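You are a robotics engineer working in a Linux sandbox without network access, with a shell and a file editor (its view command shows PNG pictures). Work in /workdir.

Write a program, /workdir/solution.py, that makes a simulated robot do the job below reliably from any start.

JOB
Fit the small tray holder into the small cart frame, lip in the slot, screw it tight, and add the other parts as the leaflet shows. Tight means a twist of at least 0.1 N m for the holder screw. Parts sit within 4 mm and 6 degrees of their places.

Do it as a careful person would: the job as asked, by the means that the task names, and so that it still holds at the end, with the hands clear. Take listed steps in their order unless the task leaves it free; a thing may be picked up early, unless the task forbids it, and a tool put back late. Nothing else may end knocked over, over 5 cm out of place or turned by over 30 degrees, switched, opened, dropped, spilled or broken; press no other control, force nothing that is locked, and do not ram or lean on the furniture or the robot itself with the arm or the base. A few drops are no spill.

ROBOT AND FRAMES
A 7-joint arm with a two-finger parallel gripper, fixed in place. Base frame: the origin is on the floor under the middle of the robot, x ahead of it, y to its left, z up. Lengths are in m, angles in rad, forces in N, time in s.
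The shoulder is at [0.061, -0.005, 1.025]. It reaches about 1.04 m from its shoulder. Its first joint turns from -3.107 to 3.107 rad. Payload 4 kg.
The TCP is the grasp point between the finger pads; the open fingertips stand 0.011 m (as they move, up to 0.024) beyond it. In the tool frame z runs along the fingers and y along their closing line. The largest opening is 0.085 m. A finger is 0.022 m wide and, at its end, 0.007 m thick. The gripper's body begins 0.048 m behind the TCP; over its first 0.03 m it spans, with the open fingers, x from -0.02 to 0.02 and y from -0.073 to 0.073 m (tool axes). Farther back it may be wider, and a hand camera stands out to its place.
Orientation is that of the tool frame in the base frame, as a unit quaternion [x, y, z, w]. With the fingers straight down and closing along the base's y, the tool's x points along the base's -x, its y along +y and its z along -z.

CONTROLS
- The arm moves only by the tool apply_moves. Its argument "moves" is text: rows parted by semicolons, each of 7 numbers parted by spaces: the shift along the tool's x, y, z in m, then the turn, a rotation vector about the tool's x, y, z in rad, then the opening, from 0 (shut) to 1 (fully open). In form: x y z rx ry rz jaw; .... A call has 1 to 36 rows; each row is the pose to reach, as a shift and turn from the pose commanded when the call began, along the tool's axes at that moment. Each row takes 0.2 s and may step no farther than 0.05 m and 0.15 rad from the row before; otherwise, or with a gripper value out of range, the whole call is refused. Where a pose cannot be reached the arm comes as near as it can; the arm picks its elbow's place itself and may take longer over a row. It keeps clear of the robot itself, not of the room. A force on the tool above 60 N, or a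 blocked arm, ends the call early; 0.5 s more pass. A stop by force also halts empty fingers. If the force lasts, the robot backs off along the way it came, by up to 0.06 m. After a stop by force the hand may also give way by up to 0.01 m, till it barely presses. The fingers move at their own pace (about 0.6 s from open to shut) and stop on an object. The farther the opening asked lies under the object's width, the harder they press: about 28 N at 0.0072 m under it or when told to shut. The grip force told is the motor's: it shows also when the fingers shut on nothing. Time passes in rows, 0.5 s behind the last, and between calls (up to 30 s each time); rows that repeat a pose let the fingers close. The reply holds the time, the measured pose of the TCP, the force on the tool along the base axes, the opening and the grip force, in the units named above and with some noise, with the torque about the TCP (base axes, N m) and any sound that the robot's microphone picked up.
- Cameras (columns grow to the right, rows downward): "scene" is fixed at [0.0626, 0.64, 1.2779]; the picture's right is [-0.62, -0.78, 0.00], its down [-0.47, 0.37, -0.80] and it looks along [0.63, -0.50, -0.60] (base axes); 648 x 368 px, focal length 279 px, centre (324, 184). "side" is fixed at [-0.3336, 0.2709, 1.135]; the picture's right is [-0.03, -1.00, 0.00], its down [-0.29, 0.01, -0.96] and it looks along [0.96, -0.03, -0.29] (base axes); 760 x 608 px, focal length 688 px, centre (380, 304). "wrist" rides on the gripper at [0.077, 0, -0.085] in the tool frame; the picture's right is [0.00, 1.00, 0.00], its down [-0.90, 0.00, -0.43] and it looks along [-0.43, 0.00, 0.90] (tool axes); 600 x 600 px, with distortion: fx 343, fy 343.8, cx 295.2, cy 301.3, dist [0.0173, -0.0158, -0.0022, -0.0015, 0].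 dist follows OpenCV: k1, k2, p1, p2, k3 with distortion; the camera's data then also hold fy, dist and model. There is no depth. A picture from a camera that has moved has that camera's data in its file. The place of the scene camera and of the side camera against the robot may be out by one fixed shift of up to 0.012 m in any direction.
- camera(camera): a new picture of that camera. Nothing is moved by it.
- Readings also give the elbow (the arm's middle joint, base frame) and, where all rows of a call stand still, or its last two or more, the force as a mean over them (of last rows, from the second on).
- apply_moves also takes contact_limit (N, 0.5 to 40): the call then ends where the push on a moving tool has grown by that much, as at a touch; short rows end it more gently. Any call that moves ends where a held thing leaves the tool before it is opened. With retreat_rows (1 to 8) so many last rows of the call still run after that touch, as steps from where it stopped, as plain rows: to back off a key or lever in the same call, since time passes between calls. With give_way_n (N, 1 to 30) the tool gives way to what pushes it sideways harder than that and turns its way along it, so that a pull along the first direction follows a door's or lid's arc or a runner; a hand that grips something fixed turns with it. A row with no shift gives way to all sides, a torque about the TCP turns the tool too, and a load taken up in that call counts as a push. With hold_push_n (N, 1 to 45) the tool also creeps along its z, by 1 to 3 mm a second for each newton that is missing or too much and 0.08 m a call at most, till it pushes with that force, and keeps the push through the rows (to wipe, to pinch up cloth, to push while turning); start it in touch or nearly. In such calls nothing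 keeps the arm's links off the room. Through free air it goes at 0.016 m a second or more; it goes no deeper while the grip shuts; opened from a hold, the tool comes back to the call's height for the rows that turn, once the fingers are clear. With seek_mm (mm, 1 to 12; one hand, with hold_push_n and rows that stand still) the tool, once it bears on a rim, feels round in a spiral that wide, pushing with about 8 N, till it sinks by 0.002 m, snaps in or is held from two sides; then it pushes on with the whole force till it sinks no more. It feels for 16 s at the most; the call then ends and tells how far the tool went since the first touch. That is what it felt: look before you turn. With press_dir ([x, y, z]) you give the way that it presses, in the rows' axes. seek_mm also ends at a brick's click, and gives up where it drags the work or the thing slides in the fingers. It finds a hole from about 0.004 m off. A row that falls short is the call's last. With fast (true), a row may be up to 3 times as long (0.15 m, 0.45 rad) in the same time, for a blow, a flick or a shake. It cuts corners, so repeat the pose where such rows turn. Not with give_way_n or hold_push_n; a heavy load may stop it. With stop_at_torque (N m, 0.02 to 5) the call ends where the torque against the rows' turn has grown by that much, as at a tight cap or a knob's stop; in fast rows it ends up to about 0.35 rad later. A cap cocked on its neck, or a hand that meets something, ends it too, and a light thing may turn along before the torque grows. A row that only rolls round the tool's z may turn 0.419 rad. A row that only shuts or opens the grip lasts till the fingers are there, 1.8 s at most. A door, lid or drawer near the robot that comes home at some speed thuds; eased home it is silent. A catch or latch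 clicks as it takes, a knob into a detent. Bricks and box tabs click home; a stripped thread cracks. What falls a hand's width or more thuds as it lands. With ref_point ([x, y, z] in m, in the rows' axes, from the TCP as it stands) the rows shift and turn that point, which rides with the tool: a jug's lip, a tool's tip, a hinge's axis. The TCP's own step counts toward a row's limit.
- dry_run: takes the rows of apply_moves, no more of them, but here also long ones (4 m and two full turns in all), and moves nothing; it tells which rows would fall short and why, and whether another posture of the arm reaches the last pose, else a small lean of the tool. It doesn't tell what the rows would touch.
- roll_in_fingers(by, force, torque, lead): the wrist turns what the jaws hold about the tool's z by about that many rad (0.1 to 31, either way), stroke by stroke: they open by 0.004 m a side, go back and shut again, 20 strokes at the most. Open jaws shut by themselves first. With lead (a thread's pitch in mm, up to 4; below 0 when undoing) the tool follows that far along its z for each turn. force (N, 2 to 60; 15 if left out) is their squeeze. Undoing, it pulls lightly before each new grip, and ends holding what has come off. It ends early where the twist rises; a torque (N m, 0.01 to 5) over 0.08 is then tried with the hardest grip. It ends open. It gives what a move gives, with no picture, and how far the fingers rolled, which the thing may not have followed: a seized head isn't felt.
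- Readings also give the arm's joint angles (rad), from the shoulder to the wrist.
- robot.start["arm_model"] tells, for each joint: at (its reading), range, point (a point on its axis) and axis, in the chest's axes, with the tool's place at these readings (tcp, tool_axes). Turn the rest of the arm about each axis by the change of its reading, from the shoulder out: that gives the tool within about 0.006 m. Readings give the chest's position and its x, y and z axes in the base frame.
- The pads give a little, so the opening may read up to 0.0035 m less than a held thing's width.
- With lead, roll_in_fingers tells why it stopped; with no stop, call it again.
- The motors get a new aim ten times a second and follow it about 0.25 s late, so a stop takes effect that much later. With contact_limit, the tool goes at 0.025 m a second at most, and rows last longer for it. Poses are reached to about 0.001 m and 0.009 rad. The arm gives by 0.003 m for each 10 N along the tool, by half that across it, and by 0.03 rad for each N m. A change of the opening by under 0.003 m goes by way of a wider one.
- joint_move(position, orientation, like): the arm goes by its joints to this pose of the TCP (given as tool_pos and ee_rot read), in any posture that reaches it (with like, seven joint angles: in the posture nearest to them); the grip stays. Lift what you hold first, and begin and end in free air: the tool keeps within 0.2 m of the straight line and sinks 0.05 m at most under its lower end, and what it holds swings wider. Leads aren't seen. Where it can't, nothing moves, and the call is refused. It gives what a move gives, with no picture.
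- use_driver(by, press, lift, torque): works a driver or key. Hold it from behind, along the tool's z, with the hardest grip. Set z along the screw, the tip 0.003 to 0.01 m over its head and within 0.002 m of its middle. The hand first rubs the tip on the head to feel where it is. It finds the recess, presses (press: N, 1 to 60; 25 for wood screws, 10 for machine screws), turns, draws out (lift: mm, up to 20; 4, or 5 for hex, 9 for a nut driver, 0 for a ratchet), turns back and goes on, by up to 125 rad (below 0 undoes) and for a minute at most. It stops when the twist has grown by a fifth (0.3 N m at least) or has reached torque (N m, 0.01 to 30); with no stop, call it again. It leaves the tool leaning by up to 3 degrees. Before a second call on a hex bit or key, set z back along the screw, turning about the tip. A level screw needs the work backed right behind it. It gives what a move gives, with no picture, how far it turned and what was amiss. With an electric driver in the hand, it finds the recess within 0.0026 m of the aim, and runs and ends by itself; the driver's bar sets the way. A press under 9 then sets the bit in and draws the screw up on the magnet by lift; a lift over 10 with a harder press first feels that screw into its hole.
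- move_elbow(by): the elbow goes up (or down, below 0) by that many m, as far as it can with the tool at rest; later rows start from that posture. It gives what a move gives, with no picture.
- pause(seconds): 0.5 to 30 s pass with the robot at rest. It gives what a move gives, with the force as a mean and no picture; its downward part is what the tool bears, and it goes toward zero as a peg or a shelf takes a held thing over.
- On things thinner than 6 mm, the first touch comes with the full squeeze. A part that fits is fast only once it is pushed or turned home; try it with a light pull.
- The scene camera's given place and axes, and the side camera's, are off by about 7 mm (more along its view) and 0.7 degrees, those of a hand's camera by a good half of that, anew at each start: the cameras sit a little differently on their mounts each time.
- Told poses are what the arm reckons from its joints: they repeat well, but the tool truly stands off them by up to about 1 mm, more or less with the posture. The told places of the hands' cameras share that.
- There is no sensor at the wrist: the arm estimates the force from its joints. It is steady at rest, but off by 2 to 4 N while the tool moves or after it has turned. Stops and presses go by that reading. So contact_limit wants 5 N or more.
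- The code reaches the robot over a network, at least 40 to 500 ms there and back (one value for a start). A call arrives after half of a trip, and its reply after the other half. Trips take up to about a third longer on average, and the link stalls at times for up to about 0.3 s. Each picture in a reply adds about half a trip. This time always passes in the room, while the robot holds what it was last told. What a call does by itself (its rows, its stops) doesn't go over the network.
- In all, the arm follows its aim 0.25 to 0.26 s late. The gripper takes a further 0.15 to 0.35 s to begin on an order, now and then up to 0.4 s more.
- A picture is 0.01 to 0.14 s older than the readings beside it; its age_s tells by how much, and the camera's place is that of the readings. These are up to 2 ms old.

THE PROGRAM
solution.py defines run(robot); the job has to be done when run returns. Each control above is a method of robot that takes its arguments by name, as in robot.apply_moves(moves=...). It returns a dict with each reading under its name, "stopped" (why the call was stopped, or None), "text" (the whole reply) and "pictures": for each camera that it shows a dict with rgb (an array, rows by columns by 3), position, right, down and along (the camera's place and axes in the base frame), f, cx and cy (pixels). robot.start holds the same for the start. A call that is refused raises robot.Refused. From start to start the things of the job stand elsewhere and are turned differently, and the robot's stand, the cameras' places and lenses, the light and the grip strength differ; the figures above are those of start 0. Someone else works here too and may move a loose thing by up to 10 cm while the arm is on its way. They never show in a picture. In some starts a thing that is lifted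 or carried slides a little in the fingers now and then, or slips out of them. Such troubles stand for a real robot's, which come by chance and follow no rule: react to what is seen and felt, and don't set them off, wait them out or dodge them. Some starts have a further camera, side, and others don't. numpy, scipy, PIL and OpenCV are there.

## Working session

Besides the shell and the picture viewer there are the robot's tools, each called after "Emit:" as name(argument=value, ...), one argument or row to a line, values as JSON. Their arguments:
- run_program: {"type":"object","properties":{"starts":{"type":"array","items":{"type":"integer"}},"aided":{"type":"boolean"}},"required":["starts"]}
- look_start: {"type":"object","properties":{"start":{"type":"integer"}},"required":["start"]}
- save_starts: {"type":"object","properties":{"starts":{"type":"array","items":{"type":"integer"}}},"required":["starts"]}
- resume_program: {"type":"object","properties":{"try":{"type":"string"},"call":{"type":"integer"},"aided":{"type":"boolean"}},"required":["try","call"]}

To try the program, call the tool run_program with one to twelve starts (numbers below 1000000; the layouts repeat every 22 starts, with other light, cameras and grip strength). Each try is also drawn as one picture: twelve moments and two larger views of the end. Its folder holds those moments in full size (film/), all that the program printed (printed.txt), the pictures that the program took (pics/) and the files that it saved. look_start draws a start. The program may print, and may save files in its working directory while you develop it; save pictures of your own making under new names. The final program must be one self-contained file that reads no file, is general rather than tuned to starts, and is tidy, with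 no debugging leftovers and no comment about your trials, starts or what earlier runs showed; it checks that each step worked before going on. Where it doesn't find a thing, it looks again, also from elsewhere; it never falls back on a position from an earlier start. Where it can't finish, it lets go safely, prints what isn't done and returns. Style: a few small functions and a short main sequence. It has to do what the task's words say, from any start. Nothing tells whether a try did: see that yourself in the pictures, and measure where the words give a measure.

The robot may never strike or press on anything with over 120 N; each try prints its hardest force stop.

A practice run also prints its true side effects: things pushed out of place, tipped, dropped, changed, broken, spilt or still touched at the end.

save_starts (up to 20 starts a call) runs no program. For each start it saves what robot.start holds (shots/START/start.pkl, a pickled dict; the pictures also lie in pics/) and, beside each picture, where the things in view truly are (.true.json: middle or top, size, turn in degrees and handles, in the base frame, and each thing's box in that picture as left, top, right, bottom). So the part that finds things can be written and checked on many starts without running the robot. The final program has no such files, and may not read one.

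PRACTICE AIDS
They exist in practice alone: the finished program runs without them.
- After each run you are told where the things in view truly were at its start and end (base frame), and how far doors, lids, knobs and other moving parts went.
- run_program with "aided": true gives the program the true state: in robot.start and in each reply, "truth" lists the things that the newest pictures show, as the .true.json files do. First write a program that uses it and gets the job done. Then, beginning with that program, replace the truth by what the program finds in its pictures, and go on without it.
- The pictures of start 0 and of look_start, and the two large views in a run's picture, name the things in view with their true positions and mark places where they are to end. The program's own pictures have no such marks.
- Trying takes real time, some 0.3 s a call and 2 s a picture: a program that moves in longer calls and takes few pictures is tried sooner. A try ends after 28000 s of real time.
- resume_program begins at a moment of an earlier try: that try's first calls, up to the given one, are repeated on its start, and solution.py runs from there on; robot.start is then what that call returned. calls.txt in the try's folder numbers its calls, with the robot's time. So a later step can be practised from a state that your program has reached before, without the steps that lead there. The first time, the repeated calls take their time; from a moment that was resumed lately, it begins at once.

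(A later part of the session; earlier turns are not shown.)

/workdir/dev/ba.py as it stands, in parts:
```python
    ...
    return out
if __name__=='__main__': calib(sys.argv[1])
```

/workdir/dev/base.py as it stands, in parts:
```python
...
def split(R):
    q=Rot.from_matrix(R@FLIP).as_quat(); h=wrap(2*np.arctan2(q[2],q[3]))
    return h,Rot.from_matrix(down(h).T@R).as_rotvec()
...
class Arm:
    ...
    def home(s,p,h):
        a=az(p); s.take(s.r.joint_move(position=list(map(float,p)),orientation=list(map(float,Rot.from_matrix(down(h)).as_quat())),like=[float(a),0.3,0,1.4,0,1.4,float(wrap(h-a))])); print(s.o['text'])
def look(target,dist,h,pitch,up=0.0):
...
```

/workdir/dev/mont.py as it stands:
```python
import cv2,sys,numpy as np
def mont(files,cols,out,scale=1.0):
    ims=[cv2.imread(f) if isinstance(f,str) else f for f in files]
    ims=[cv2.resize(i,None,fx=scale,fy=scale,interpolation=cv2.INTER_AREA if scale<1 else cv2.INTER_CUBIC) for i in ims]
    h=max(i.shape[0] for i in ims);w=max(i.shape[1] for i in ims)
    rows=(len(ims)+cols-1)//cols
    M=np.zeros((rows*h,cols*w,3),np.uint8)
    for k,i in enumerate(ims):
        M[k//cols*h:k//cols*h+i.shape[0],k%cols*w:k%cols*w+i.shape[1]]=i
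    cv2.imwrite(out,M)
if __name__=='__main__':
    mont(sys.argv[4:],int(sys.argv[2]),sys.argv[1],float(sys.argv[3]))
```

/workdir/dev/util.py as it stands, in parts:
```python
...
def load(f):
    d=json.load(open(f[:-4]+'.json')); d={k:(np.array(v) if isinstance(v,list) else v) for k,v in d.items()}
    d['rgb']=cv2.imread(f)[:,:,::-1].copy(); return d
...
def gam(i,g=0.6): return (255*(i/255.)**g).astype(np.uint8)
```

View /tmp/m.png

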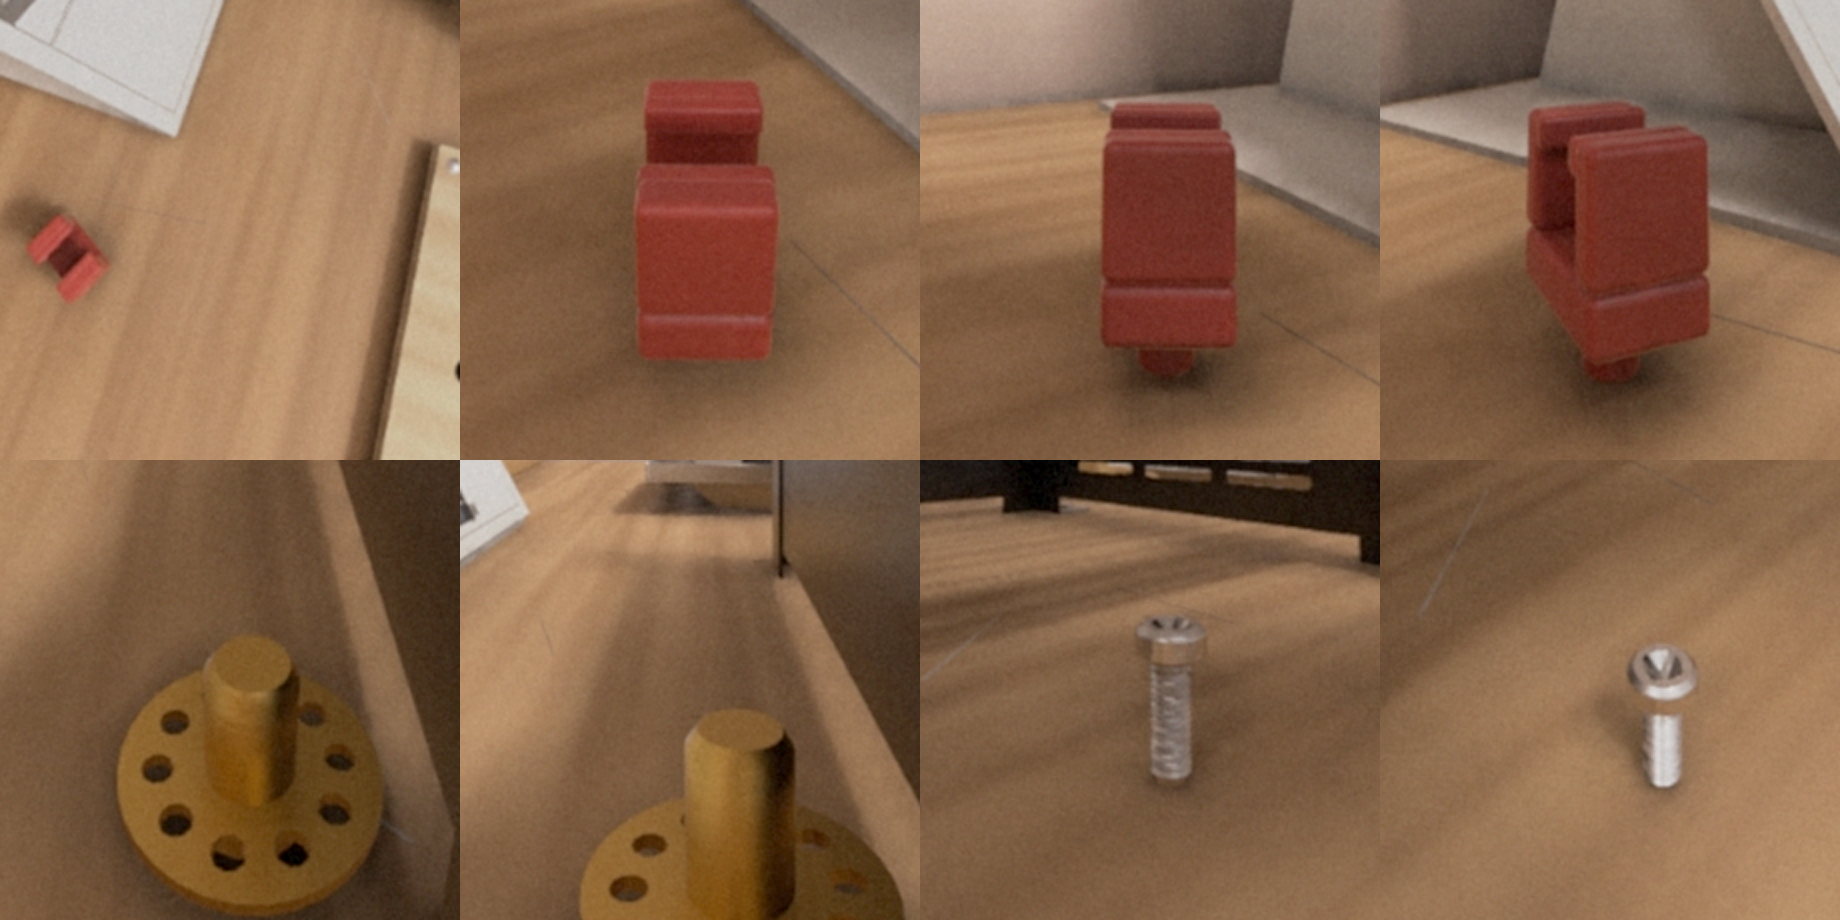

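View /tmp/m2.png

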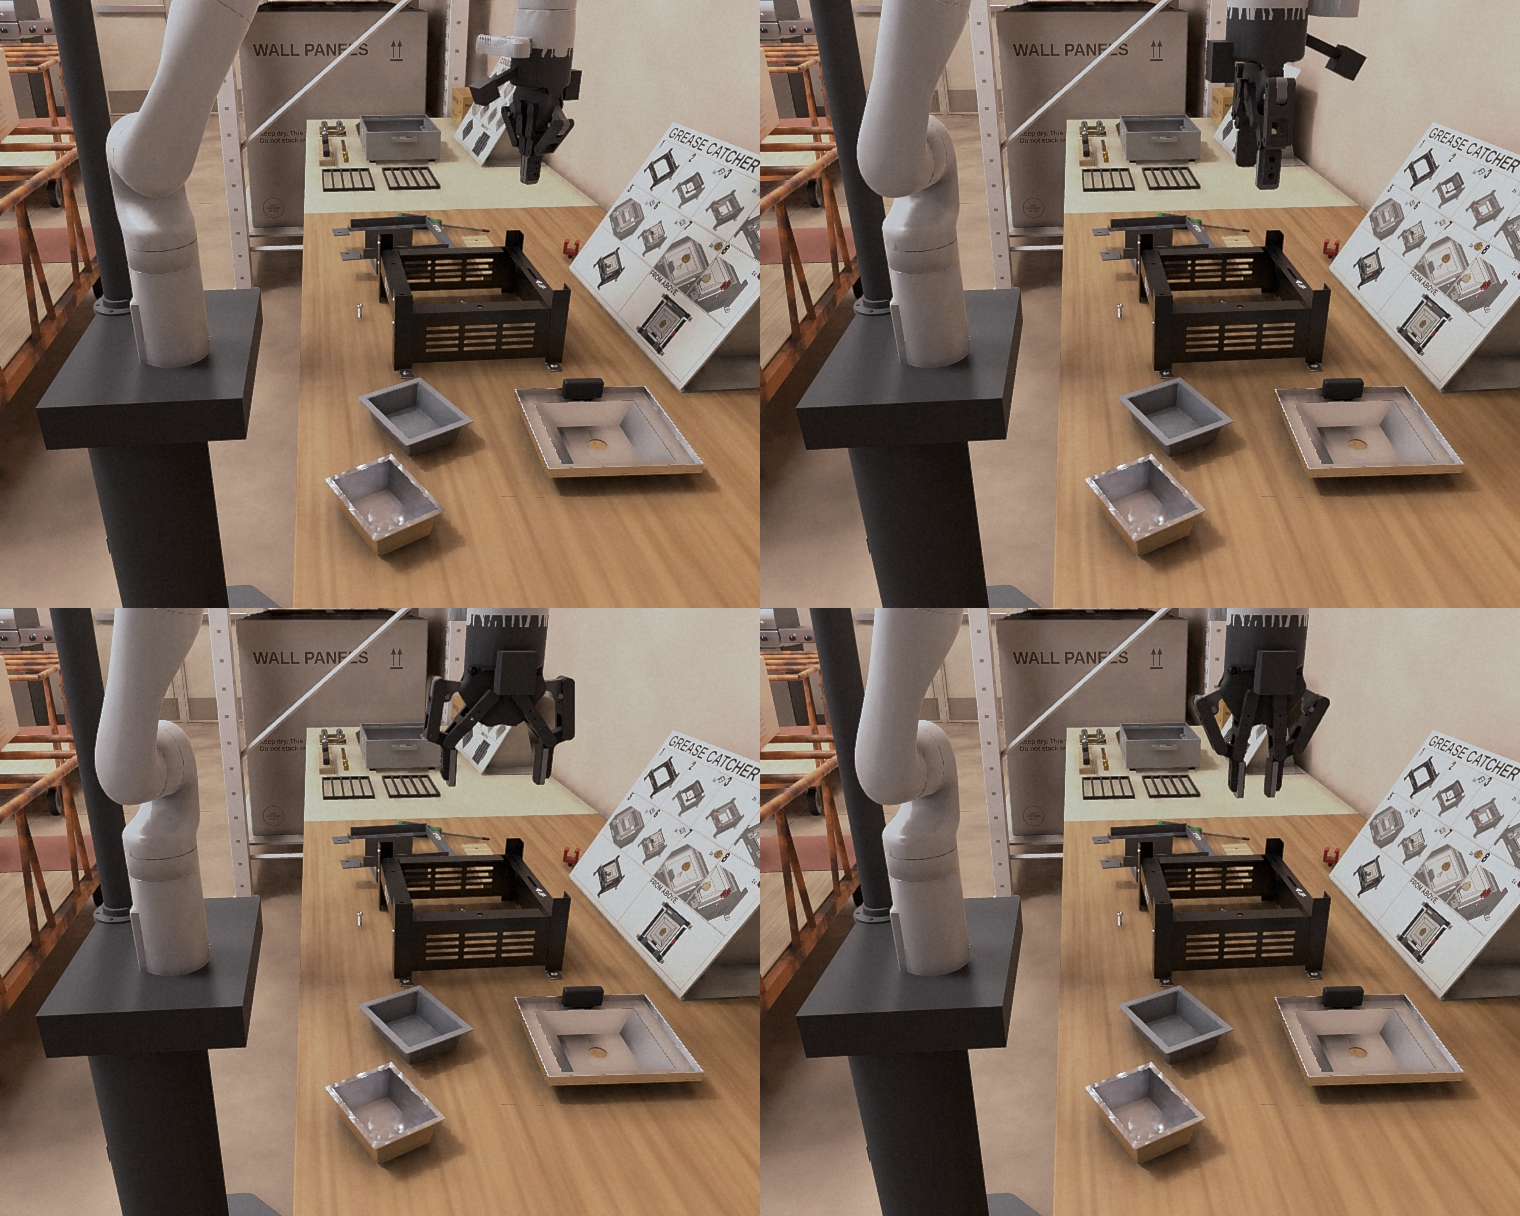

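```bash
cd /workdir
cat > dev/p1_geom.py <<'E'
"""Assemble the grease catcher: holder, two screws, cup, foil, tray, strainer, clip."""
from functools import lru_cache

import cv2
import numpy as np
from scipy.spatial import ConvexHull
from scipy.spatial.transform import Rotation

MM = 0.001
DEG = np.pi / 180
BENCH_Z = 0.74
UP = np.array([0.0, 0.0, 1.0])


# ---------------------------------------------------------------- poses (4 x 4)

def pose(shift=(0, 0, 0), turn=(0, 0, 0)):
    T = np.eye(4)
    T[:3, :3] = Rotation.from_rotvec(np.array(turn, float)).as_matrix()
    T[:3, 3] = shift
    return T


def mm(x=0.0, y=0.0, z=0.0):
    return pose(np.array([x, y, z]) * MM)


def deg(x=0.0, y=0.0, z=0.0):
    return pose(turn=np.array([x, y, z]) * DEG)


def inv(T):
    return np.linalg.inv(T)


def apply(T, points):
    return np.asarray(points) @ T[:3, :3].T + T[:3, 3]


def turn_of(T):
    return Rotation.from_matrix(T[:3, :3]).as_rotvec()


def norm(v):
    return np.linalg.norm(v, axis=-1)


def unit(v):
    return v / np.maximum(norm(v), 1e-12)[..., None]


def wrap(angle):
    return (angle + np.pi) % (2 * np.pi) - np.pi


# ---------------------------------------------------------------- shapes (drawn in mm)

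def oblong(x0, x1, y0, y1, z):
    return [(x0, y0, z), (x1, y0, z), (x1, y1, z), (x0, y1, z)]


def box(x0, x1, y0, y1, z0, z1):
    return oblong(x0, x1, y0, y1, z0) + oblong(x0, x1, y0, y1, z1)


def rim(x, y, z):
    return oblong(-x, x, -y, y, z)


def ring(r, z, x=0.0, y=0.0):
    return [(x + r * np.cos(a), y + r * np.sin(a), z) for a in np.arange(24) * 15 * DEG]


def mirrored(*solids, axis=0):
    return list(solids) + [np.array(s) * (1 - 2 * np.eye(3)[axis]) for s in solids]


def hull_edges(hull):
    """The edges of a convex hull, each with the normals of its two faces."""
    normals = hull.equations[:, :3]
    for i, neighbours in enumerate(hull.neighbors):
        for k, j in enumerate(neighbours):
            if i < j and normals[i] @ normals[j] < 0.9999:
                a, b = hull.points[np.delete(hull.simplices[i], k)]
                yield a, b, normals[i], normals[j]


class Shape:
    """Convex solids. Pictures show the outline of `solids`, and `marks`, but not of `faint` solids."""

    def __init__(self, solids=(), marks=(), faint=(), step=4.0):
        hulls = [ConvexHull(np.array(s, float) * MM) for s in list(solids) + list(faint)]
        self.solids = [h.points for h in hulls]
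        self.planes = [np.unique(h.equations.round(7), axis=0) for h in hulls]
        rows = []
        for i, hull in enumerate(hulls):
            found = np.vstack([self.sample(*edge, step) for edge in hull_edges(hull)])
            if i >= len(solids):
                found[:, 6:] = 0
            for planes in self.planes[:i] + self.planes[i + 1:]:
                found[(found[:, :3] @ planes[:, :3].T + planes[:, 3]).max(1) < 0.05 * MM, 6:] = 0
            rows.append(found)
        for mark in marks:
            mark = np.array(mark, float) * MM
            rows += [self.sample(a, b, UP, -UP, step) for a, b in zip(mark, np.roll(mark, -1, 0))]
        self.points, self.tangents, self.face_a, self.face_b = np.hsplit(np.vstack(rows), 4)
        self.middle = (self.points.min(0) + self.points.max(0)) / 2
        self.radius = norm(self.points - self.middle).max()

    @staticmethod
    def sample(a, b, face_a, face_b, step):
        n = max(1, round(norm(b - a) / (step * MM)))
        points = a + (b - a) * (np.arange(n)[:, None] + 0.5) / n
        return np.hstack([points, np.tile(np.r_[unit(b - a), face_a, face_b], (n, 1))])

    def distance(self, points):
        """How far each point is outside the shape, at the least."""
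        return np.min([(p[:, :3] @ points.T + p[:, 3:]).max(0) for p in self.planes], axis=0)

    def hides(self, points, eye, margin=-0.1 * MM):
        """Which points the shape hides from the eye."""
        hidden = np.zeros(len(points), bool)
        for p in self.planes:
            start = p[:, :3] @ points.T + p[:, 3:] - margin
            slope = p[:, :3] @ (eye - points).T + 1e-12
            cut = -start / slope
            enter = np.where(slope < 0, cut, 0).max(0)
            leave = np.where(slope > 0, cut, 0.9).min(0)
            hidden |= enter < leave
        return hidden

    def outline(self, eye):
        """Indices of the points that show as an edge from the eye."""
        sight = eye - self.points
        index = np.flatnonzero((sight * self.face_a).sum(1) * (sight * self.face_b).sum(1) < 0)
        return index[~self.hides(self.points[index], eye)]


E
cat > dev/p2_shapes.py <<'E'
FRAME = Shape(
    [box(-120, 120, -116, -86, 62, 84), box(-120, 120, 92, 116, 82, 84), box(-120, 120, 114, 116, 10, 84)]
    + mirrored(box(94, 120, -84, 84, 80, 82), box(118, 120, -100, 100, 10, 82),
               box(120, 122, -118, -94, 0, 110), box(98, 122, -118, -116, 0, 110),
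               box(120, 122, 94, 118, 0, 110), box(98, 122, 116, 118, 0, 110)),
    marks=[ring(3.3, 84, -58, -99), ring(3.3, 84, 58, -99), ring(4.2, 82, 107, 0), oblong(-21, 21, 100, 106, 84)],
    faint=mirrored(box(122, 144, -114, -96, 0, 5), box(122, 144, 96, 114, 0, 5)))
HOLDER = Shape(
    [box(-85, 85, 79, 104, 36, 38), box(-85, 85, 79, 83, 36, 58), box(-66, 66, -47, -39, 0, 2),
     box(-66, 66, 39, 47, 0, 2)]
    + mirrored(box(83, 85, -74, 82, 36, 54), box(66, 85, -78, 82, 36, 38), box(47, 85, -110, -80, 36, 38),
               box(68, 83, -80, -77, 36, 45), box(64, 66, -47, 47, 0, 38), box(50, 66, -47, 47, 0, 2)),
    marks=[ring(4.2, 38, -58, -99), ring(4.2, 38, 58, -99)],
    faint=[box(-19, 19, 102, 104, 24, 36)])
CUP = Shape([box(-55, 55, -45, 45, 28, 30)], marks=[rim(46, 36, 30)], faint=[rim(41, 31, 0) + rim(48, 38, 28)])
FOIL = Shape(marks=[rim(48.5, 38.5, 33), rim(43, 33, 33)],
             faint=[box(-48.5, 48.5, -38.5, 38.5, 32, 33), rim(38, 28, 0) + rim(44, 34, 32)])
TRAY = Shape([box(-24, 24, -76, -64, 23, 45)],
             marks=[rim(80.5, 75.5, 31), rim(60, 58, 22), ring(10, 1.5)],
             faint=[rim(38, 36, 0) + rim(38, 36, 1.5)] + mirrored(box(80, 81, -76, 76, 21, 31))
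             + mirrored(box(-81, 81, 75, 76, 21, 31), axis=1))
SCREW = Shape([ring(5.5, 17.5) + ring(5.5, 20.5) + ring(4.2, 22), ring(3, 0) + ring(3, 17.5)], step=1.5)
STRAINER = Shape([ring(20, 6) + ring(20, 8), ring(6, 8) + ring(6, 27) + ring(5, 28)],
                 faint=[ring(8, 0) + ring(8, 6)], step=2)
CLIP = Shape([box(-9, 9, -14, 14, 9, 17)] + mirrored(box(-9, 9, 8, 14, 17, 35), box(-9, 9, 5.5, 14, 30, 35), axis=1)
             + [ring(3.7, 0) + ring(3.7, 9)], step=2)


E
cat > dev/p3_view.py <<'E'
# ---------------------------------------------------------------- fitting shapes to pictures

class View:
    """One picture. `mount` is how the camera truly sits against its told place."""

    def __init__(self, picture, mount, blockers=()):
        self.told = np.eye(4)
        self.told[:3] = np.column_stack([picture[k] for k in ("right", "down", "along", "position")])
        self.mount, self.blockers = mount, list(blockers)
        self.focal = np.array([picture["f"], picture.get("fy", picture["f"])])
        self.centre = np.array([picture["cx"], picture["cy"]])
        self.dist = np.array(picture.get("dist", np.zeros(5)), float)
        self.rgb = np.asarray(picture["rgb"])
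        red, green, blue = cv2.split(np.log(cv2.GaussianBlur(self.rgb.astype(np.float32), (0, 0), 0.7) + 25))
        self.tones = cv2.merge([np.exp((red + green + blue) / 3) / 130, 2 * (red - green), 2 * (green - blue)])

    @property
    def camera(self):
        return self.told @ self.mount

    def project(self, points, camera=None):
        """Pixels of points; those behind or far beside the camera land outside the picture."""
        local = apply(inv(self.camera if camera is None else camera), points)
        x, y = np.moveaxis(np.clip(local[..., :2] / np.maximum(local[..., 2:], 1e-6), -1.5, 1.5), -1, 0)
        k1, k2, p1, p2, k3 = self.dist
        r = x * x + y * y
        gain = 1 + np.minimum(r, 2) * (k1 + np.minimum(r, 2) * (k2 + np.minimum(r, 2) * k3))
        bent = [x * gain + 2 * p1 * x * y + p2 * (r + 2 * x * x), y * gain + p1 * (r + 2 * y * y) + 2 * p2 * x * y]
        return np.stack(bent, -1) * self.focal + self.centre

    def sees(self, points, others=()):
        pixels = self.project(points)
        seen = ((pixels > 4) & (pixels < np.array(self.rgb.shape[1::-1]) - 5)).all(-1)
        for shape, T in self.blockers + list(others):
            seen[seen] = ~shape.hides(apply(inv(T), points[seen]), apply(inv(T), self.camera[:3, 3]))
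        return seen

    def edges(self, shape, T, reach, others=()):
        """Outline points, their normals in the picture, and the place and strength of the edge found near each."""
        index = shape.outline(apply(inv(T), self.camera[:3, 3]))
        index = index[self.sees(apply(T, shape.points[index]), others)]
        points = shape.points[index]
        if not len(index):
            return points, np.zeros((0, 2)), np.zeros((0, 2)), np.zeros(0)
        pixels = self.project(apply(T, points))
        along = unit(self.project(apply(T, points + shape.tangents[index] * 0.1 * MM)) - pixels)
        across = along[:, ::-1] * [1, -1]
        offsets = np.arange(-2 * reach - 3, 2 * reach + 4) / 2
        lines = pixels[:, None] + offsets[:, None] * across[:, None]
        profile = np.mean([sample(self.tones, lines + k * along[:, None]) for k in (-1.5, 0, 1.5)], axis=0)
        slope = norm(profile[:, 2:] - profile[:, :-2])
        before, here, after, offsets = slope[:, :-2], slope[:, 1:-1], slope[:, 2:], offsets[2:-2]
        peaks = here * ((here >= before) & (here > after))
        best = np.arange(len(index)), (np.sqrt(peaks) * np.exp(-0.5 * (offsets / reach) ** 2)).argmax(1)
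        fine = 0.25 * (after - before)[best] / np.maximum((2 * here - before - after)[best], 1e-6)
        shift = offsets[best[1]] + np.clip(fine, -0.25, 0.25)
        return points, across, pixels + shift[:, None] * across, peaks[best]


def sample(image, pixels):
    return cv2.remap(image, pixels.astype(np.float32), None, cv2.INTER_LINEAR, borderMode=cv2.BORDER_REPLICATE)


ON_BENCH = (10, 10, 0.01, 0.001, 0.001, 10)
RIGID = (1e-4,) * 6


def fit(shape, T, views, play=ON_BENCH, others=(), reaches=(8, 8, 5, 5, 3, 3, 2, 2), mount_play=RIGID):
    """Lay a shape's outline on the edges in the views; returns its pose and the share of outline confirmed.

    `play` is how far the pose may be off (mm along, degrees about the base axes), and `mount_play`
    the same for the camera on its mount, which is corrected in place.
    """
    scale = np.r_[play, mount_play] * np.tile(np.repeat([MM, DEG], 3), 2)
    total, share = np.zeros(12), 0.0
    for reach in reaches:
        middle = apply(T, shape.middle)
        slopes, misses, strengths = [], [], []
        for view in views:
            points, across, found, strength = view.edges(shape, T, reach, others)
            points, camera = apply(T, points), view.camera
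            pixels = view.project(points)
            push = np.stack([((view.project(points + e * 1e-5) - pixels) * across).sum(1) / 1e-5 for e in np.eye(3)], 1)
            slopes.append(np.hstack([push, np.cross(points - middle, push), -push @ camera[:3, :3],
                                     -np.cross(points - camera[:3, 3], push) @ camera[:3, :3]]))
            misses.append(((found - pixels) * across).sum(1))
            strengths.append(strength)
        slope, miss, strength = np.vstack(slopes) * scale, np.concatenate(misses), np.concatenate(strengths)
        if len(miss) < 10:
            return T, 0.0
        weight = np.clip(strength / 0.08, 0, 1) ** 2 / (1 + (3 * miss / reach) ** 2)
        step = np.linalg.solve((slope.T * weight) @ slope + np.eye(12), (slope.T * weight) @ miss - total)
        total += step
        step *= scale
        T = pose(middle + step[:3], step[3:6]) @ pose(-middle) @ T
        views[0].mount[:] = views[0].mount @ pose(step[6:9], step[9:])
        share = np.mean((abs(miss) < 1.2) & (strength > 0.035))
    return T, share


E
cat > dev/dv.py <<'E'
import sys,glob,json,pickle,time; sys.path.insert(0,'/workdir/dev')
from util import load,save,gam
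from mont import mont
for _f in sorted(glob.glob('/workdir/dev/p[0-9]*_*.py')): exec(compile(open(_f).read(),_f,'exec'))
np.set_printoptions(suppress=True,precision=2,linewidth=170)
def P6(T): return np.r_[T[:3,3]*1000,turn_of(T)/DEG]
def overlay(v,items,crop=None,s=2,g=0.7,others=()):
    im=cv2.resize(gam(v.rgb,g)[:,:,::-1],None,fx=s,fy=s,interpolation=cv2.INTER_CUBIC); allp=[]
    for sh,T in items:
        i=sh.outline(apply(inv(T),v.camera[:3,3])); P=apply(T,sh.points[i]); P=P[v.sees(P,others)]
        for u in (v.project(P)+.5)*s-.5: cv2.circle(im,(int(u[0]*8),int(u[1]*8)),7,(0,255,0),-1,cv2.LINE_AA,3); allp.append(u)
    if crop:
        c=(np.min(allp,0)+np.max(allp,0))/2 if allp else (300*s,200*s); im=cv2.getRectSubPix(im,crop,(float(int(c[0]))+.5,float(int(c[1]))+.5))
    return im
def edge_report(sh,T,views,minn=12,others=()):
    G={}
    for v in views:
        pts,ac,fo,st=v.edges(sh,T,3,others); px=v.project(apply(T,pts)); miss=((fo-px)*ac).sum(1)
        push=np.stack([((v.project(apply(T,pts+e*1e-5))-px)*ac).sum(1)/1e-2 for e in np.eye(3)],1)
        for p,a,m,s in zip(pts,push,miss,st):
            t=sh.tangents[norm(sh.points-p).argmin()]
            if abs(t).max()<0.9999 or s<0.04: continue
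            k=tuple('*' if abs(t[i])>.5 else '%.1f'%(p[i]*1000) for i in range(3)); G.setdefault(k,[]).append(np.r_[a,m])
    for k in sorted(G):
        A=np.array(G[k])
        if len(A)<minn: continue
        w=np.ones(len(A))
        for _ in range(6):
            H=(A[:,:3].T*w)@A[:,:3]+np.eye(3)*0.01*len(A); x=np.linalg.solve(H,(A[:,:3].T*w)@A[:,3]); w=1/(1+((A[:,3]-A[:,:3]@x)/.5)**2)
        print('   %-22s n=%d'%(','.join(k),len(A)),x.round(1),end='\n')
E
cat > /tmp/b.py <<'E'
exec(open('/workdir/dev/dv.py').read())
mount=pose(np.array([2.44,-1.05,4.66])*MM,np.array([6.07,5.92,-4.11])*MM)
V=[View(load(f),mount) for f in sorted(glob.glob('runs/005_start10/pics/*wrist.png'))[1:]]
for v in V: v.rgb=v.rgb[:365]
F=mm(381.1,44.4,740)@deg(z=-89.78)@mm(y=99)
F,s=fit(FRAME,F,V[:9],play=(10,10,3,.001,.001,10),mount_play=(4,4,4,.5,.5,.5)); print(P6(F),s,P6(mount))
edge_report(FRAME,F,V[:9],25)
H=mm(406,334,740)@deg(z=-85)@mm(y=4)
H,s=fit(HOLDER,H,V[9:19],play=(10,10,3,.001,.001,10),mount_play=(4,4,4,.5,.5,.5)); print(P6(H),s,P6(mount))
edge_report(HOLDER,H,V[9:19],25)
mont([overlay(V[i],[(FRAME,F)],(950,760)) for i in (0,8)]+[overlay(V[i],[(HOLDER,H)],(950,760)) for i in (10,12)],2,'/tmp/m.png')
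E
python3 /tmp/b.py
```

```text
[480.4   44.43 740.55   0.    -0.   -89.51] 0.6010270590558957 [ 3.28 -0.    4.1   0.46  0.33 -0.7 ]
   *,-116.0,84.0          n=338 [-0.   0.7 -1. ]
   *,-118.0,110.0         n=66 [ 0.   0.2 -1.1]
   *,-84.0,82.0           n=92 [ 0.  -0.9  0.4]
   *,-86.0,62.0           n=77 [-0.  -0.2 -0.1]
   *,-86.0,84.0           n=60 [ 0.  -0.3 -0.1]
   *,100.0,84.0           n=90 [-0.   0.4  0.8]
   *,106.0,84.0           n=90 [ 0.  -0.8 -0.3]
   *,114.0,10.0           n=224 [ 0.   0.2 -0.7]
   *,116.0,0.0            n=38 [ 0.   1.  -0.1]
   *,116.0,10.0           n=48 [ 0.  -1.2  0.1]
   *,118.0,110.0          n=66 [ 0.  -1.4  0.2]
   *,84.0,82.0            n=95 [0.  0.4 0.6]
   *,92.0,82.0            n=464 [ 0.  -0.2  0.9]
   *,92.0,84.0            n=60 [ 0.  -0.2  0. ]
   -118.0,*,10.0          n=282 [ 0.  -0.   0.2]
   -118.0,100.0,*         n=63 [-0.4  0.8  0. ]
   -120.0,*,0.0           n=57 [-0.3 -0.   0.4]
   -122.0,*,110.0         n=64 [-0.  -0.   0.1]
   -122.0,-94.0,*         n=41 [ 0.5 -0.   0. ]
   -122.0,94.0,*          n=50 [ 0.5 -0.5 -0. ]
   -94.0,*,80.0           n=336 [-0.9 -0.  -0.1]
   -94.0,*,82.0           n=42 [ 0.2 -0.   0.1]
   -98.0,-116.0,*         n=30 [ 0.4 -1.1  0. ]
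   -98.0,-118.0,*         n=54 [-0.8  0.7  0. ]
   -98.0,118.0,*          n=55 [-0.9 -1.2 -0. ]
   118.0,*,10.0           n=93 [ 0.3  0.  -1.7]
   118.0,100.0,*          n=48 [0.2 0.4 0. ]
   120.0,*,0.0            n=32 [ 1.6 -0.  -0.9]
   122.0,*,110.0          n=59 [ 0.5 -0.  -1.3]
   122.0,-94.0,*          n=44 [ 0.2 -0.4  0. ]
   122.0,94.0,*           n=53 [ 0.2 -0.3  0. ]
   94.0,*,80.0            n=336 [ 1.2 -0.   0.6]
   94.0,*,82.0            n=42 [-0.1 -0.   0. ]
   98.0,-118.0,*          n=54 [1.  0.6 0. ]
   98.0,118.0,*           n=48 [ 0.8 -1.7  0. ]
[410.58 335.11 740.25   0.     0.   -85.65] 0.6583825626400489 [ 3.97 -1.65  6.49  0.27 -0.04 -0.01]
   *,-110.0,36.0          n=56 [ 0.  -0.4  0.5]
   *,-110.0,38.0          n=120 [0.  0.2 0.9]
   *,-39.0,0.0            n=175 [ 0.  -0.3  1. ]
   *,-39.0,2.0            n=72 [-0.  -1.1 -0.7]
   *,-47.0,0.0            n=71 [-0.  -0.8 -0.4]
   *,-47.0,2.0            n=175 [ 0.  -0.3 -0.3]
   *,-80.0,36.0           n=80 [ 0.  -0.1  0.1]
   *,-80.0,38.0           n=40 [0.  0.4 0.7]
   *,-80.0,45.0           n=46 [-0.   2.1  1.1]
   *,104.0,38.0           n=170 [ 0.  -0.3  0.4]
   *,39.0,0.0             n=196 [-0.   0.9 -0.3]
   *,39.0,2.0             n=50 [ 0.   0.5 -0.5]
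   *,47.0,0.0             n=25 [-0. -0.  0.]
   *,47.0,2.0             n=197 [ 0.   0.9 -0.9]
   *,79.0,58.0            n=60 [ 0.   0.6 -0.9]
   *,83.0,58.0            n=168 [ 0.  -1.  -0.4]
   -47.0,*,36.0           n=71 [1. 0. 1.]
   -50.0,*,0.0            n=179 [ 0.3 -0.   0.7]
   -64.0,-47.0,*          n=64 [-0.1  0.1  0. ]
   -64.0,47.0,*           n=63 [-0.5  0.3  0. ]
   -66.0,*,36.0           n=132 [-0.8 -0.   1.2]
   -83.0,*,54.0           n=35 [0.4 0.  0.2]
   -83.0,-74.0,*          n=32 [ 0.6  1.2 -0. ]
   -85.0,*,38.0           n=88 [0.8 0.  0.9]
   -85.0,*,54.0           n=342 [0.6 0.  1.6]
   47.0,*,36.0            n=71 [-1.  -0.   0.2]
   50.0,*,0.0             n=179 [-0.5 -0.   0.2]
   64.0,-47.0,*           n=53 [ 0.5 -0.1  0. ]
   64.0,47.0,*            n=63 [0.9 1.  0. ]
   66.0,*,36.0            n=131 [0.3 0.  1.3]
   83.0,*,54.0            n=38 [ 0.5  0.  -0.1]
   85.0,*,38.0            n=85 [-0.8  0.   0.6]
   85.0,*,54.0            n=341 [-0.7  0.   1.9]
```

View /tmp/m.png

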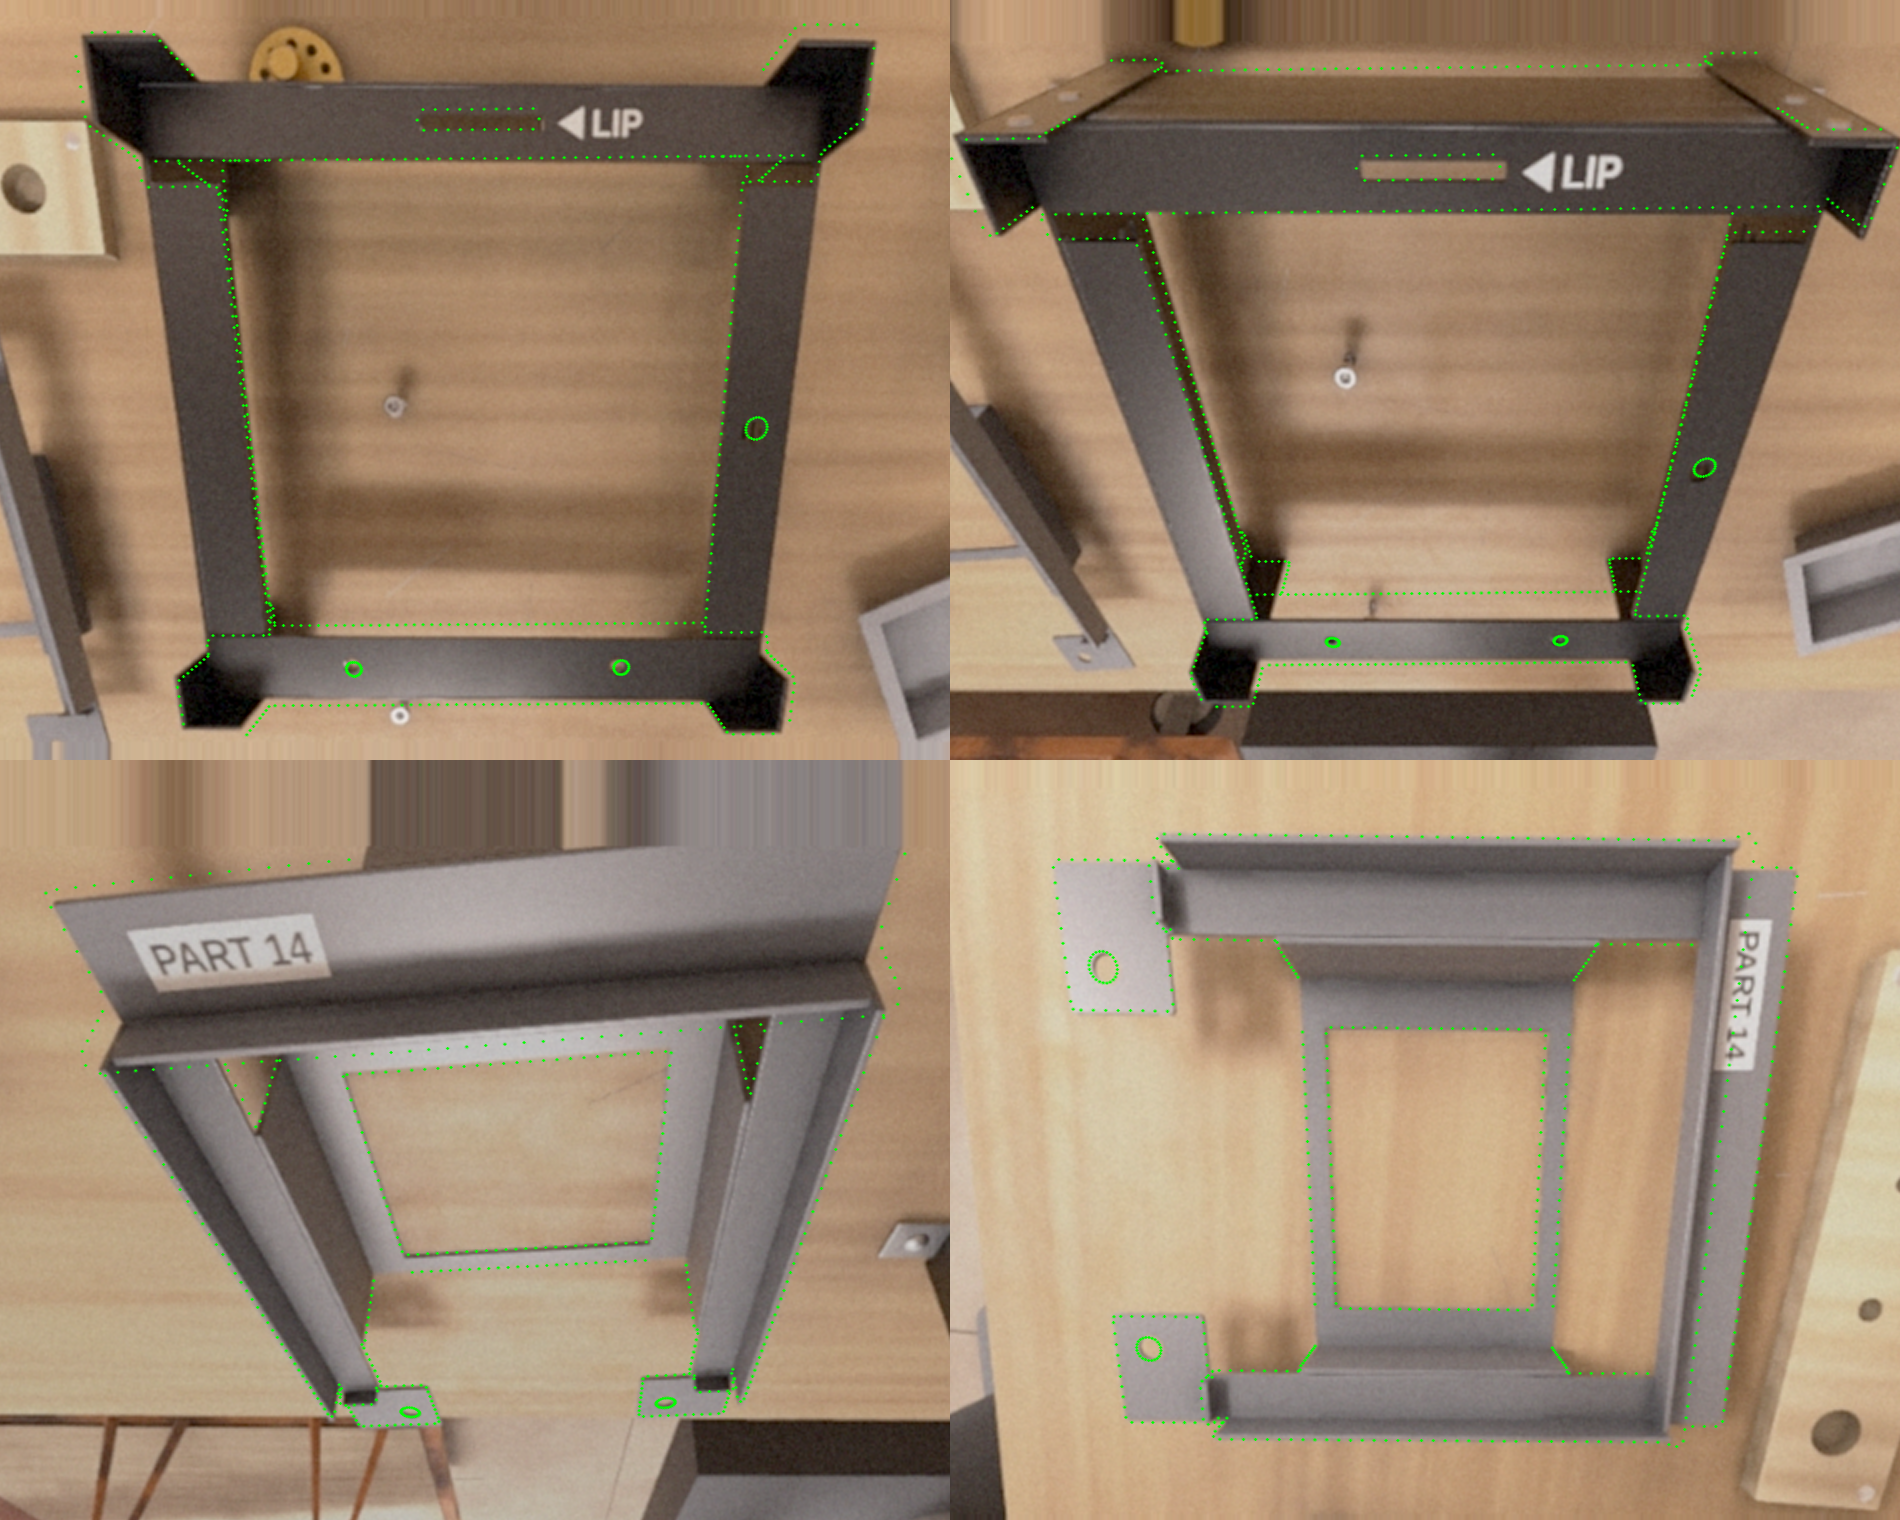

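```bash
cd /workdir; python3 - <<'E'
s=open('dev/p1_geom.py').read()
s=s.replace('''            if i >= len(solids):
                found[:, 6:] = 0
            for planes in self.planes[:i] + self.planes[i + 1:]:
                found[(found[:, :3] @ planes[:, :3].T + planes[:, 3]).max(1) < 0.05 * MM, 6:] = 0
''','''            points, _, a, b = np.hsplit(found, 4)
            seam = np.minimum(self.distance(points + (4 * a - b) * 5e-5), self.distance(points + (4 * b - a) * 5e-5))
            found[(seam < 0) | (i >= len(solids)), 6:] = 0
''')
open('dev/p1_geom.py','w').write(s)
E
cat > dev/geofit.py <<'E'
exec(open('/workdir/dev/dv.py').read())
from scipy.spatial import cKDTree
from types import SimpleNamespace as NS
def frame(p): return Shape(
    [box(-p.w, p.w, -p.d, -p.fi, p.fz, p.h), box(-p.w,p.w,-p.d,2-p.d,p.fa,p.h), box(-p.w, p.w, p.ri, p.d, p.h-2, p.h), box(-p.w, p.w, p.d-2, p.d, p.rb, p.h)]
    + mirrored(box(p.si, p.w, -p.sf, p.sr, p.sh-2, p.sh), box(p.w-2, p.w, -100, 100, p.sb, p.sh),
               box(p.pw-2, p.pw, -p.pd, -p.py, 0, p.ph), box(p.px, p.pw, -p.pd, 2-p.pd, 0, p.ph),
               box(p.pw-2, p.pw, p.py, p.pd, 0, p.ph), box(p.px, p.pw, p.pd-2, p.pd, 0, p.ph)),
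    marks=[ring(p.hr, p.h, -p.hx, -p.hy), ring(p.hr, p.h, p.hx, -p.hy), ring(p.cr, p.sh, p.cx, p.cy), oblong(-p.sx, p.sx, p.s0, p.s1, p.h),[(p.t0,p.ty,p.h),(p.t1,p.ty+p.tw,p.h),(p.t1,p.ty-p.tw,p.h)]])
fp=dict(w=120,d=115,fi=85,fz=80,h=84,fa=60,ri=92,rb=10,si=94,sf=84,sr=84,sh=82,sb=10,pw=122,pd=117,py=94,ph=110,px=99,hr=3.3,hx=58,hy=98,cr=4.2,cx=107,cy=0,sx=21,s0=101,s1=106,t0=27,t1=35,ty=103.5,tw=5)
def holder(p): return Shape(
    [box(-p.w, p.w, p.r0, p.r2, p.u, p.t), box(-p.w, p.w, p.r0, p.r1, p.u, p.rh), box(-p.c1, p.c1, -p.cy, -p.wy, 0, p.fl),
     box(-p.c1, p.c1, p.wy, p.cy, 0, p.fl)]
    + mirrored(box(p.wi, p.w, -p.wf, p.r1, p.u, p.wh), box(p.li, p.w, -p.e1, p.r1, p.u, p.t), box(p.ex, p.w, -p.e0, -p.e1, p.u, p.t),
               box(p.sx, p.sx1, -p.s0, -p.s1, p.u, p.sh), box(p.c0, p.c1, -p.cy, p.cy, 0, p.ch), box(p.wx, p.c1, -p.cy, p.cy, 0, p.fl)),
    marks=[ring(p.hr, p.t, -p.hx, -p.hy), ring(p.hr, p.t, p.hx, -p.hy), oblong(-p.l0,-p.l1,p.l2,p.l3,p.t)])
hp=dict(w=85,r0=79,r1=81,r2=104,u=36,t=38,rh=55,c1=66,c0=64,cy=47,wy=39.5,wx=50,fl=2,wi=83,wf=73,wh=55,li=66,e1=80,e0=110,ex=46.5,sx=68,sx1=83,s0=78,s1=76,sh=45,ch=37,hr=4.2,hx=58,hy=99,l0=72,l1=34,l2=88,l3=99)
def cup(p): return Shape([box(-p.x, p.x, -p.y, p.y, p.u, p.h),rim(p.bx,p.by,0)+rim(p.ix+1.5,p.iy+1.5,p.u)], marks=[rim(p.ix, p.iy, p.h),rim(p.jx,p.jy,p.fl)][:1])
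cp=dict(x=55,y=45,u=28,h=30,bx=40,by=30,ix=46,iy=36,jx=39,jy=29,fl=1.5)
def foil(p): return Shape([rim(p.bx,p.by,0)+rim(p.ix+.5,p.iy+.5,p.h-1)],marks=[rim(p.x,p.y,p.h), rim(p.ix, p.iy, p.h)],faint=[box(-p.x, p.x, -p.y, p.y, p.h-1, p.h)])
lp=dict(x=48.5,y=38.5,h=33,bx=39,by=29,ix=43,iy=33)
def tray(p): return Shape([box(-p.hx, p.hx, -p.h0, -p.h1, 23, p.hh)],
             marks=[rim(p.x, p.y, p.h), rim(p.fx, p.fy, p.fh), ring(p.r, p.b),rim(p.bx,p.by,p.b)],
             faint=[rim(38, 36, -2) + rim(38, 36, -1)] + mirrored(box(p.x-.5, p.x+.5, -76, 76, 21, p.h))
             + mirrored(box(-81, 81, p.y-.5, p.y+.5, 21, p.h), axis=1))
tp=dict(hx=24,h0=76,h1=64,hh=45,x=80.5,y=75.5,h=31,fx=60,fy=58,fh=22,r=10,b=1.5,bx=38,by=36)
def geofit(jobs,mount,iters=(5,5,3,3,2,2),ms=(4,4,4,.5,.5,.5),vs=(.4,.4,.4,.08,.08,.08)):
    # jobs: [make,params,T,views,fixed]
    for j in jobs:
        for v in j[3]: v.tot=np.zeros(6)
    for reach in iters:
        n=6+sum(len(j[1])+6+6*len(j[3]) for j in jobs); H=np.zeros((n,n));g=np.zeros(n);pr=np.zeros(n);pr[:6]=ms;o=6;U=np.repeat([MM,DEG],3);offs=[];tot=np.zeros(n)
        for make,par,T,views,fixed in jobs:
            sh=make(NS(**par));D=[]
            for k in par:
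                s2=make(NS(**{**par,k:par[k]+.001})); dd,i=cKDTree(s2.points).query(sh.points); D.append((s2.points[i]-sh.points)/.001*(dd<5e-6)[:,None])
            D=np.stack(D,2)@np.eye(len(par));tree=cKDTree(sh.points);m=len(par);offs.append(o)
            pr[o:o+m]=[.001 if k in fixed else 1 for k in par];pr[o+m:o+m+6]=(10,10,.001,.001,.001,10);sh_=[]
            for vi,v in enumerate(views):
                pts,ac,fo,st=v.edges(sh,T,reach);i=tree.query(pts)[1];P=apply(T,pts);px=v.project(P);cam=v.camera
                push=np.stack([((v.project(P+e*1e-5)-px)*ac).sum(1)/1e-5 for e in np.eye(3)],1)
                Jm=np.hstack([-push@cam[:3,:3],-np.cross(P-cam[:3,3],push)@cam[:3,:3]])*U
                J=np.hstack([Jm,np.einsum('ni,nik->nk',push@T[:3,:3],D[i]),np.hstack([push,np.cross(P-T[:3,3],push)])*U,Jm])
                vo=o+m+6+6*vi;ix=np.r_[0:6,o:o+m+6,vo:vo+6];pr[vo:vo+6]=vs;tot[vo:vo+6]=v.tot
                miss=((fo-px)*ac).sum(1);w=np.clip(st/.08,0,1)**2/(1+(3*miss/reach)**2)*.3
                H[np.ix_(ix,ix)]+=(J.T*w)@J;g[ix]+=(J.T*w)@miss;sh_.append(np.mean((abs(miss)<1.2)&(st>.035)))
            o+=m+6+6*len(views)
            if reach==iters[-1]: make.share=np.round(sh_,2)
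        x=np.linalg.solve(H+np.diag(1/pr**2),g-tot/pr**2);mount[:]=mount@pose(x[:3]*MM,x[3:6]*DEG)
        for j,o in zip(jobs,offs):
            m=len(j[1])
            for k,d in zip(j[1],x[o:o+m]): j[1][k]+=d
            y=x[o+m:o+m+6]*U;j[2]=pose(j[2][:3,3]+y[:3],y[3:])@pose(-j[2][:3,3])@j[2]
            for vi,v in enumerate(j[3]):
                y=x[o+m+6+6*vi:][:6];v.tot+=y;y=y*U;v.told=v.told@pose(y[:3],y[3:])
    print('mount',P6(mount))
    for j in jobs: print(j[0].__name__,P6(j[2]),j[0].share,'\n   ',' '.join('%s=%.1f'%kv for kv in j[1].items()),'\n    view rms',np.std([v.tot for v in j[3]],0))
if __name__=='__main__':
    mount=pose(np.array([2.44,-1.05,4.66])*MM,np.array([6.07,5.92,-4.11])*MM)
    V=[View(load(f),mount) for f in sorted(glob.glob('runs/005_start10/pics/*wrist.png'))[1:]]
    for v in V: v.rgb=v.rgb[:365]
    jobs=[[frame,fp,mm(381.1,44.4,740)@deg(z=-89.78)@mm(y=98),V[:9],()],[holder,hp,mm(406,334,740)@deg(z=-85)@mm(y=4),V[9:19],()],
      [tray,tp,mm(575,-264,740)@deg(z=178),V[19:24],()],[cup,cp,mm(370,-215,740)@deg(z=115),V[24:29],('h',)],[foil,lp,mm(320,-361,740)@deg(z=-65),V[29:],('h',)]]
    geofit(jobs,mount,(5,5,4,3,3,2,2,2))
    S=[(j[0](NS(**j[1])),j[2]) for j in jobs]
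    mont([overlay(V[i],[S[k]],(950,640)) for k,i in ((0,4),(1,14),(1,15),(2,22))],2,'/tmp/m.png')
E
python3 dev/geofit.py
```

```text
mount [ 3.63  0.46  2.67  0.46  0.1  -0.19]
frame [479.84  44.25 740.     0.    -0.   -90.07] [0.94 0.91 0.93 0.91 0.91 0.92 0.95 0.93 0.89] 
    w=120.5 d=115.4 fi=86.4 fz=82.3 h=84.1 fa=57.0 ri=92.9 rb=11.1 si=95.2 sf=85.2 sr=84.7 sh=84.7 sb=11.0 pw=122.7 pd=117.6 py=94.5 ph=110.6 px=99.5 hr=3.0 hx=58.3 hy=99.5 cr=4.1 cx=106.4 cy=-0.1 sx=21.2 s0=101.6 s1=106.1 t0=25.9 t1=35.9 ty=103.9 tw=5.6 
    view rms [0.08 0.14 0.29 0.07 0.03 0.03]
holder [410.31 335.04 740.     0.     0.   -85.38] [0.92 0.86 0.89 0.95 0.94 0.84 0.88 0.83 0.91 0.91] 
    w=85.6 r0=78.6 r1=80.6 r2=104.8 u=38.0 t=39.6 rh=53.0 c1=65.6 c0=65.7 cy=48.4 wy=40.3 wx=50.6 fl=1.3 wi=85.3 wf=75.0 wh=56.9 li=66.3 e1=81.0 e0=112.0 ex=46.6 sx=68.8 sx1=83.1 s0=79.2 s1=78.4 sh=46.6 ch=39.0 hr=4.0 hx=58.5 hy=99.8 l0=72.9 l1=32.2 l2=86.9 l3=99.1 
    view rms [0.2  0.11 0.3  0.04 0.04 0.04]
tray [ 575.79 -263.69  740.     -0.     -0.    177.43] [0.98 0.96 0.97 0.96 0.95] 
    hx=23.4 h0=73.9 h1=63.1 hh=45.0 x=81.9 y=76.7 h=30.6 fx=61.4 fy=58.1 fh=21.3 r=10.4 b=1.6 bx=38.3 by=36.3 
    view rms [0.15 0.15 0.17 0.03 0.01 0.03]
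cup [ 370.33 -214.96  740.     -0.     -0.    115.05] [0.95 0.98 0.89 0.87 0.99] 
    x=55.7 y=45.6 u=29.7 h=30.0 bx=41.3 by=32.2 ix=47.4 iy=37.2 jx=39.0 jy=29.0 fl=1.5 
    view rms [0.12 0.08 0.16 0.01 0.02 0.  ]
foil [ 320.75 -361.66  740.      0.      0.    -64.62] [0.94 0.93 0.9  0.95 0.93] 
    x=49.2 y=39.1 h=33.0 bx=39.0 by=28.7 ix=43.2 iy=33.1 
    view rms [0.2  0.12 0.22 0.02 0.02 0.01]
```

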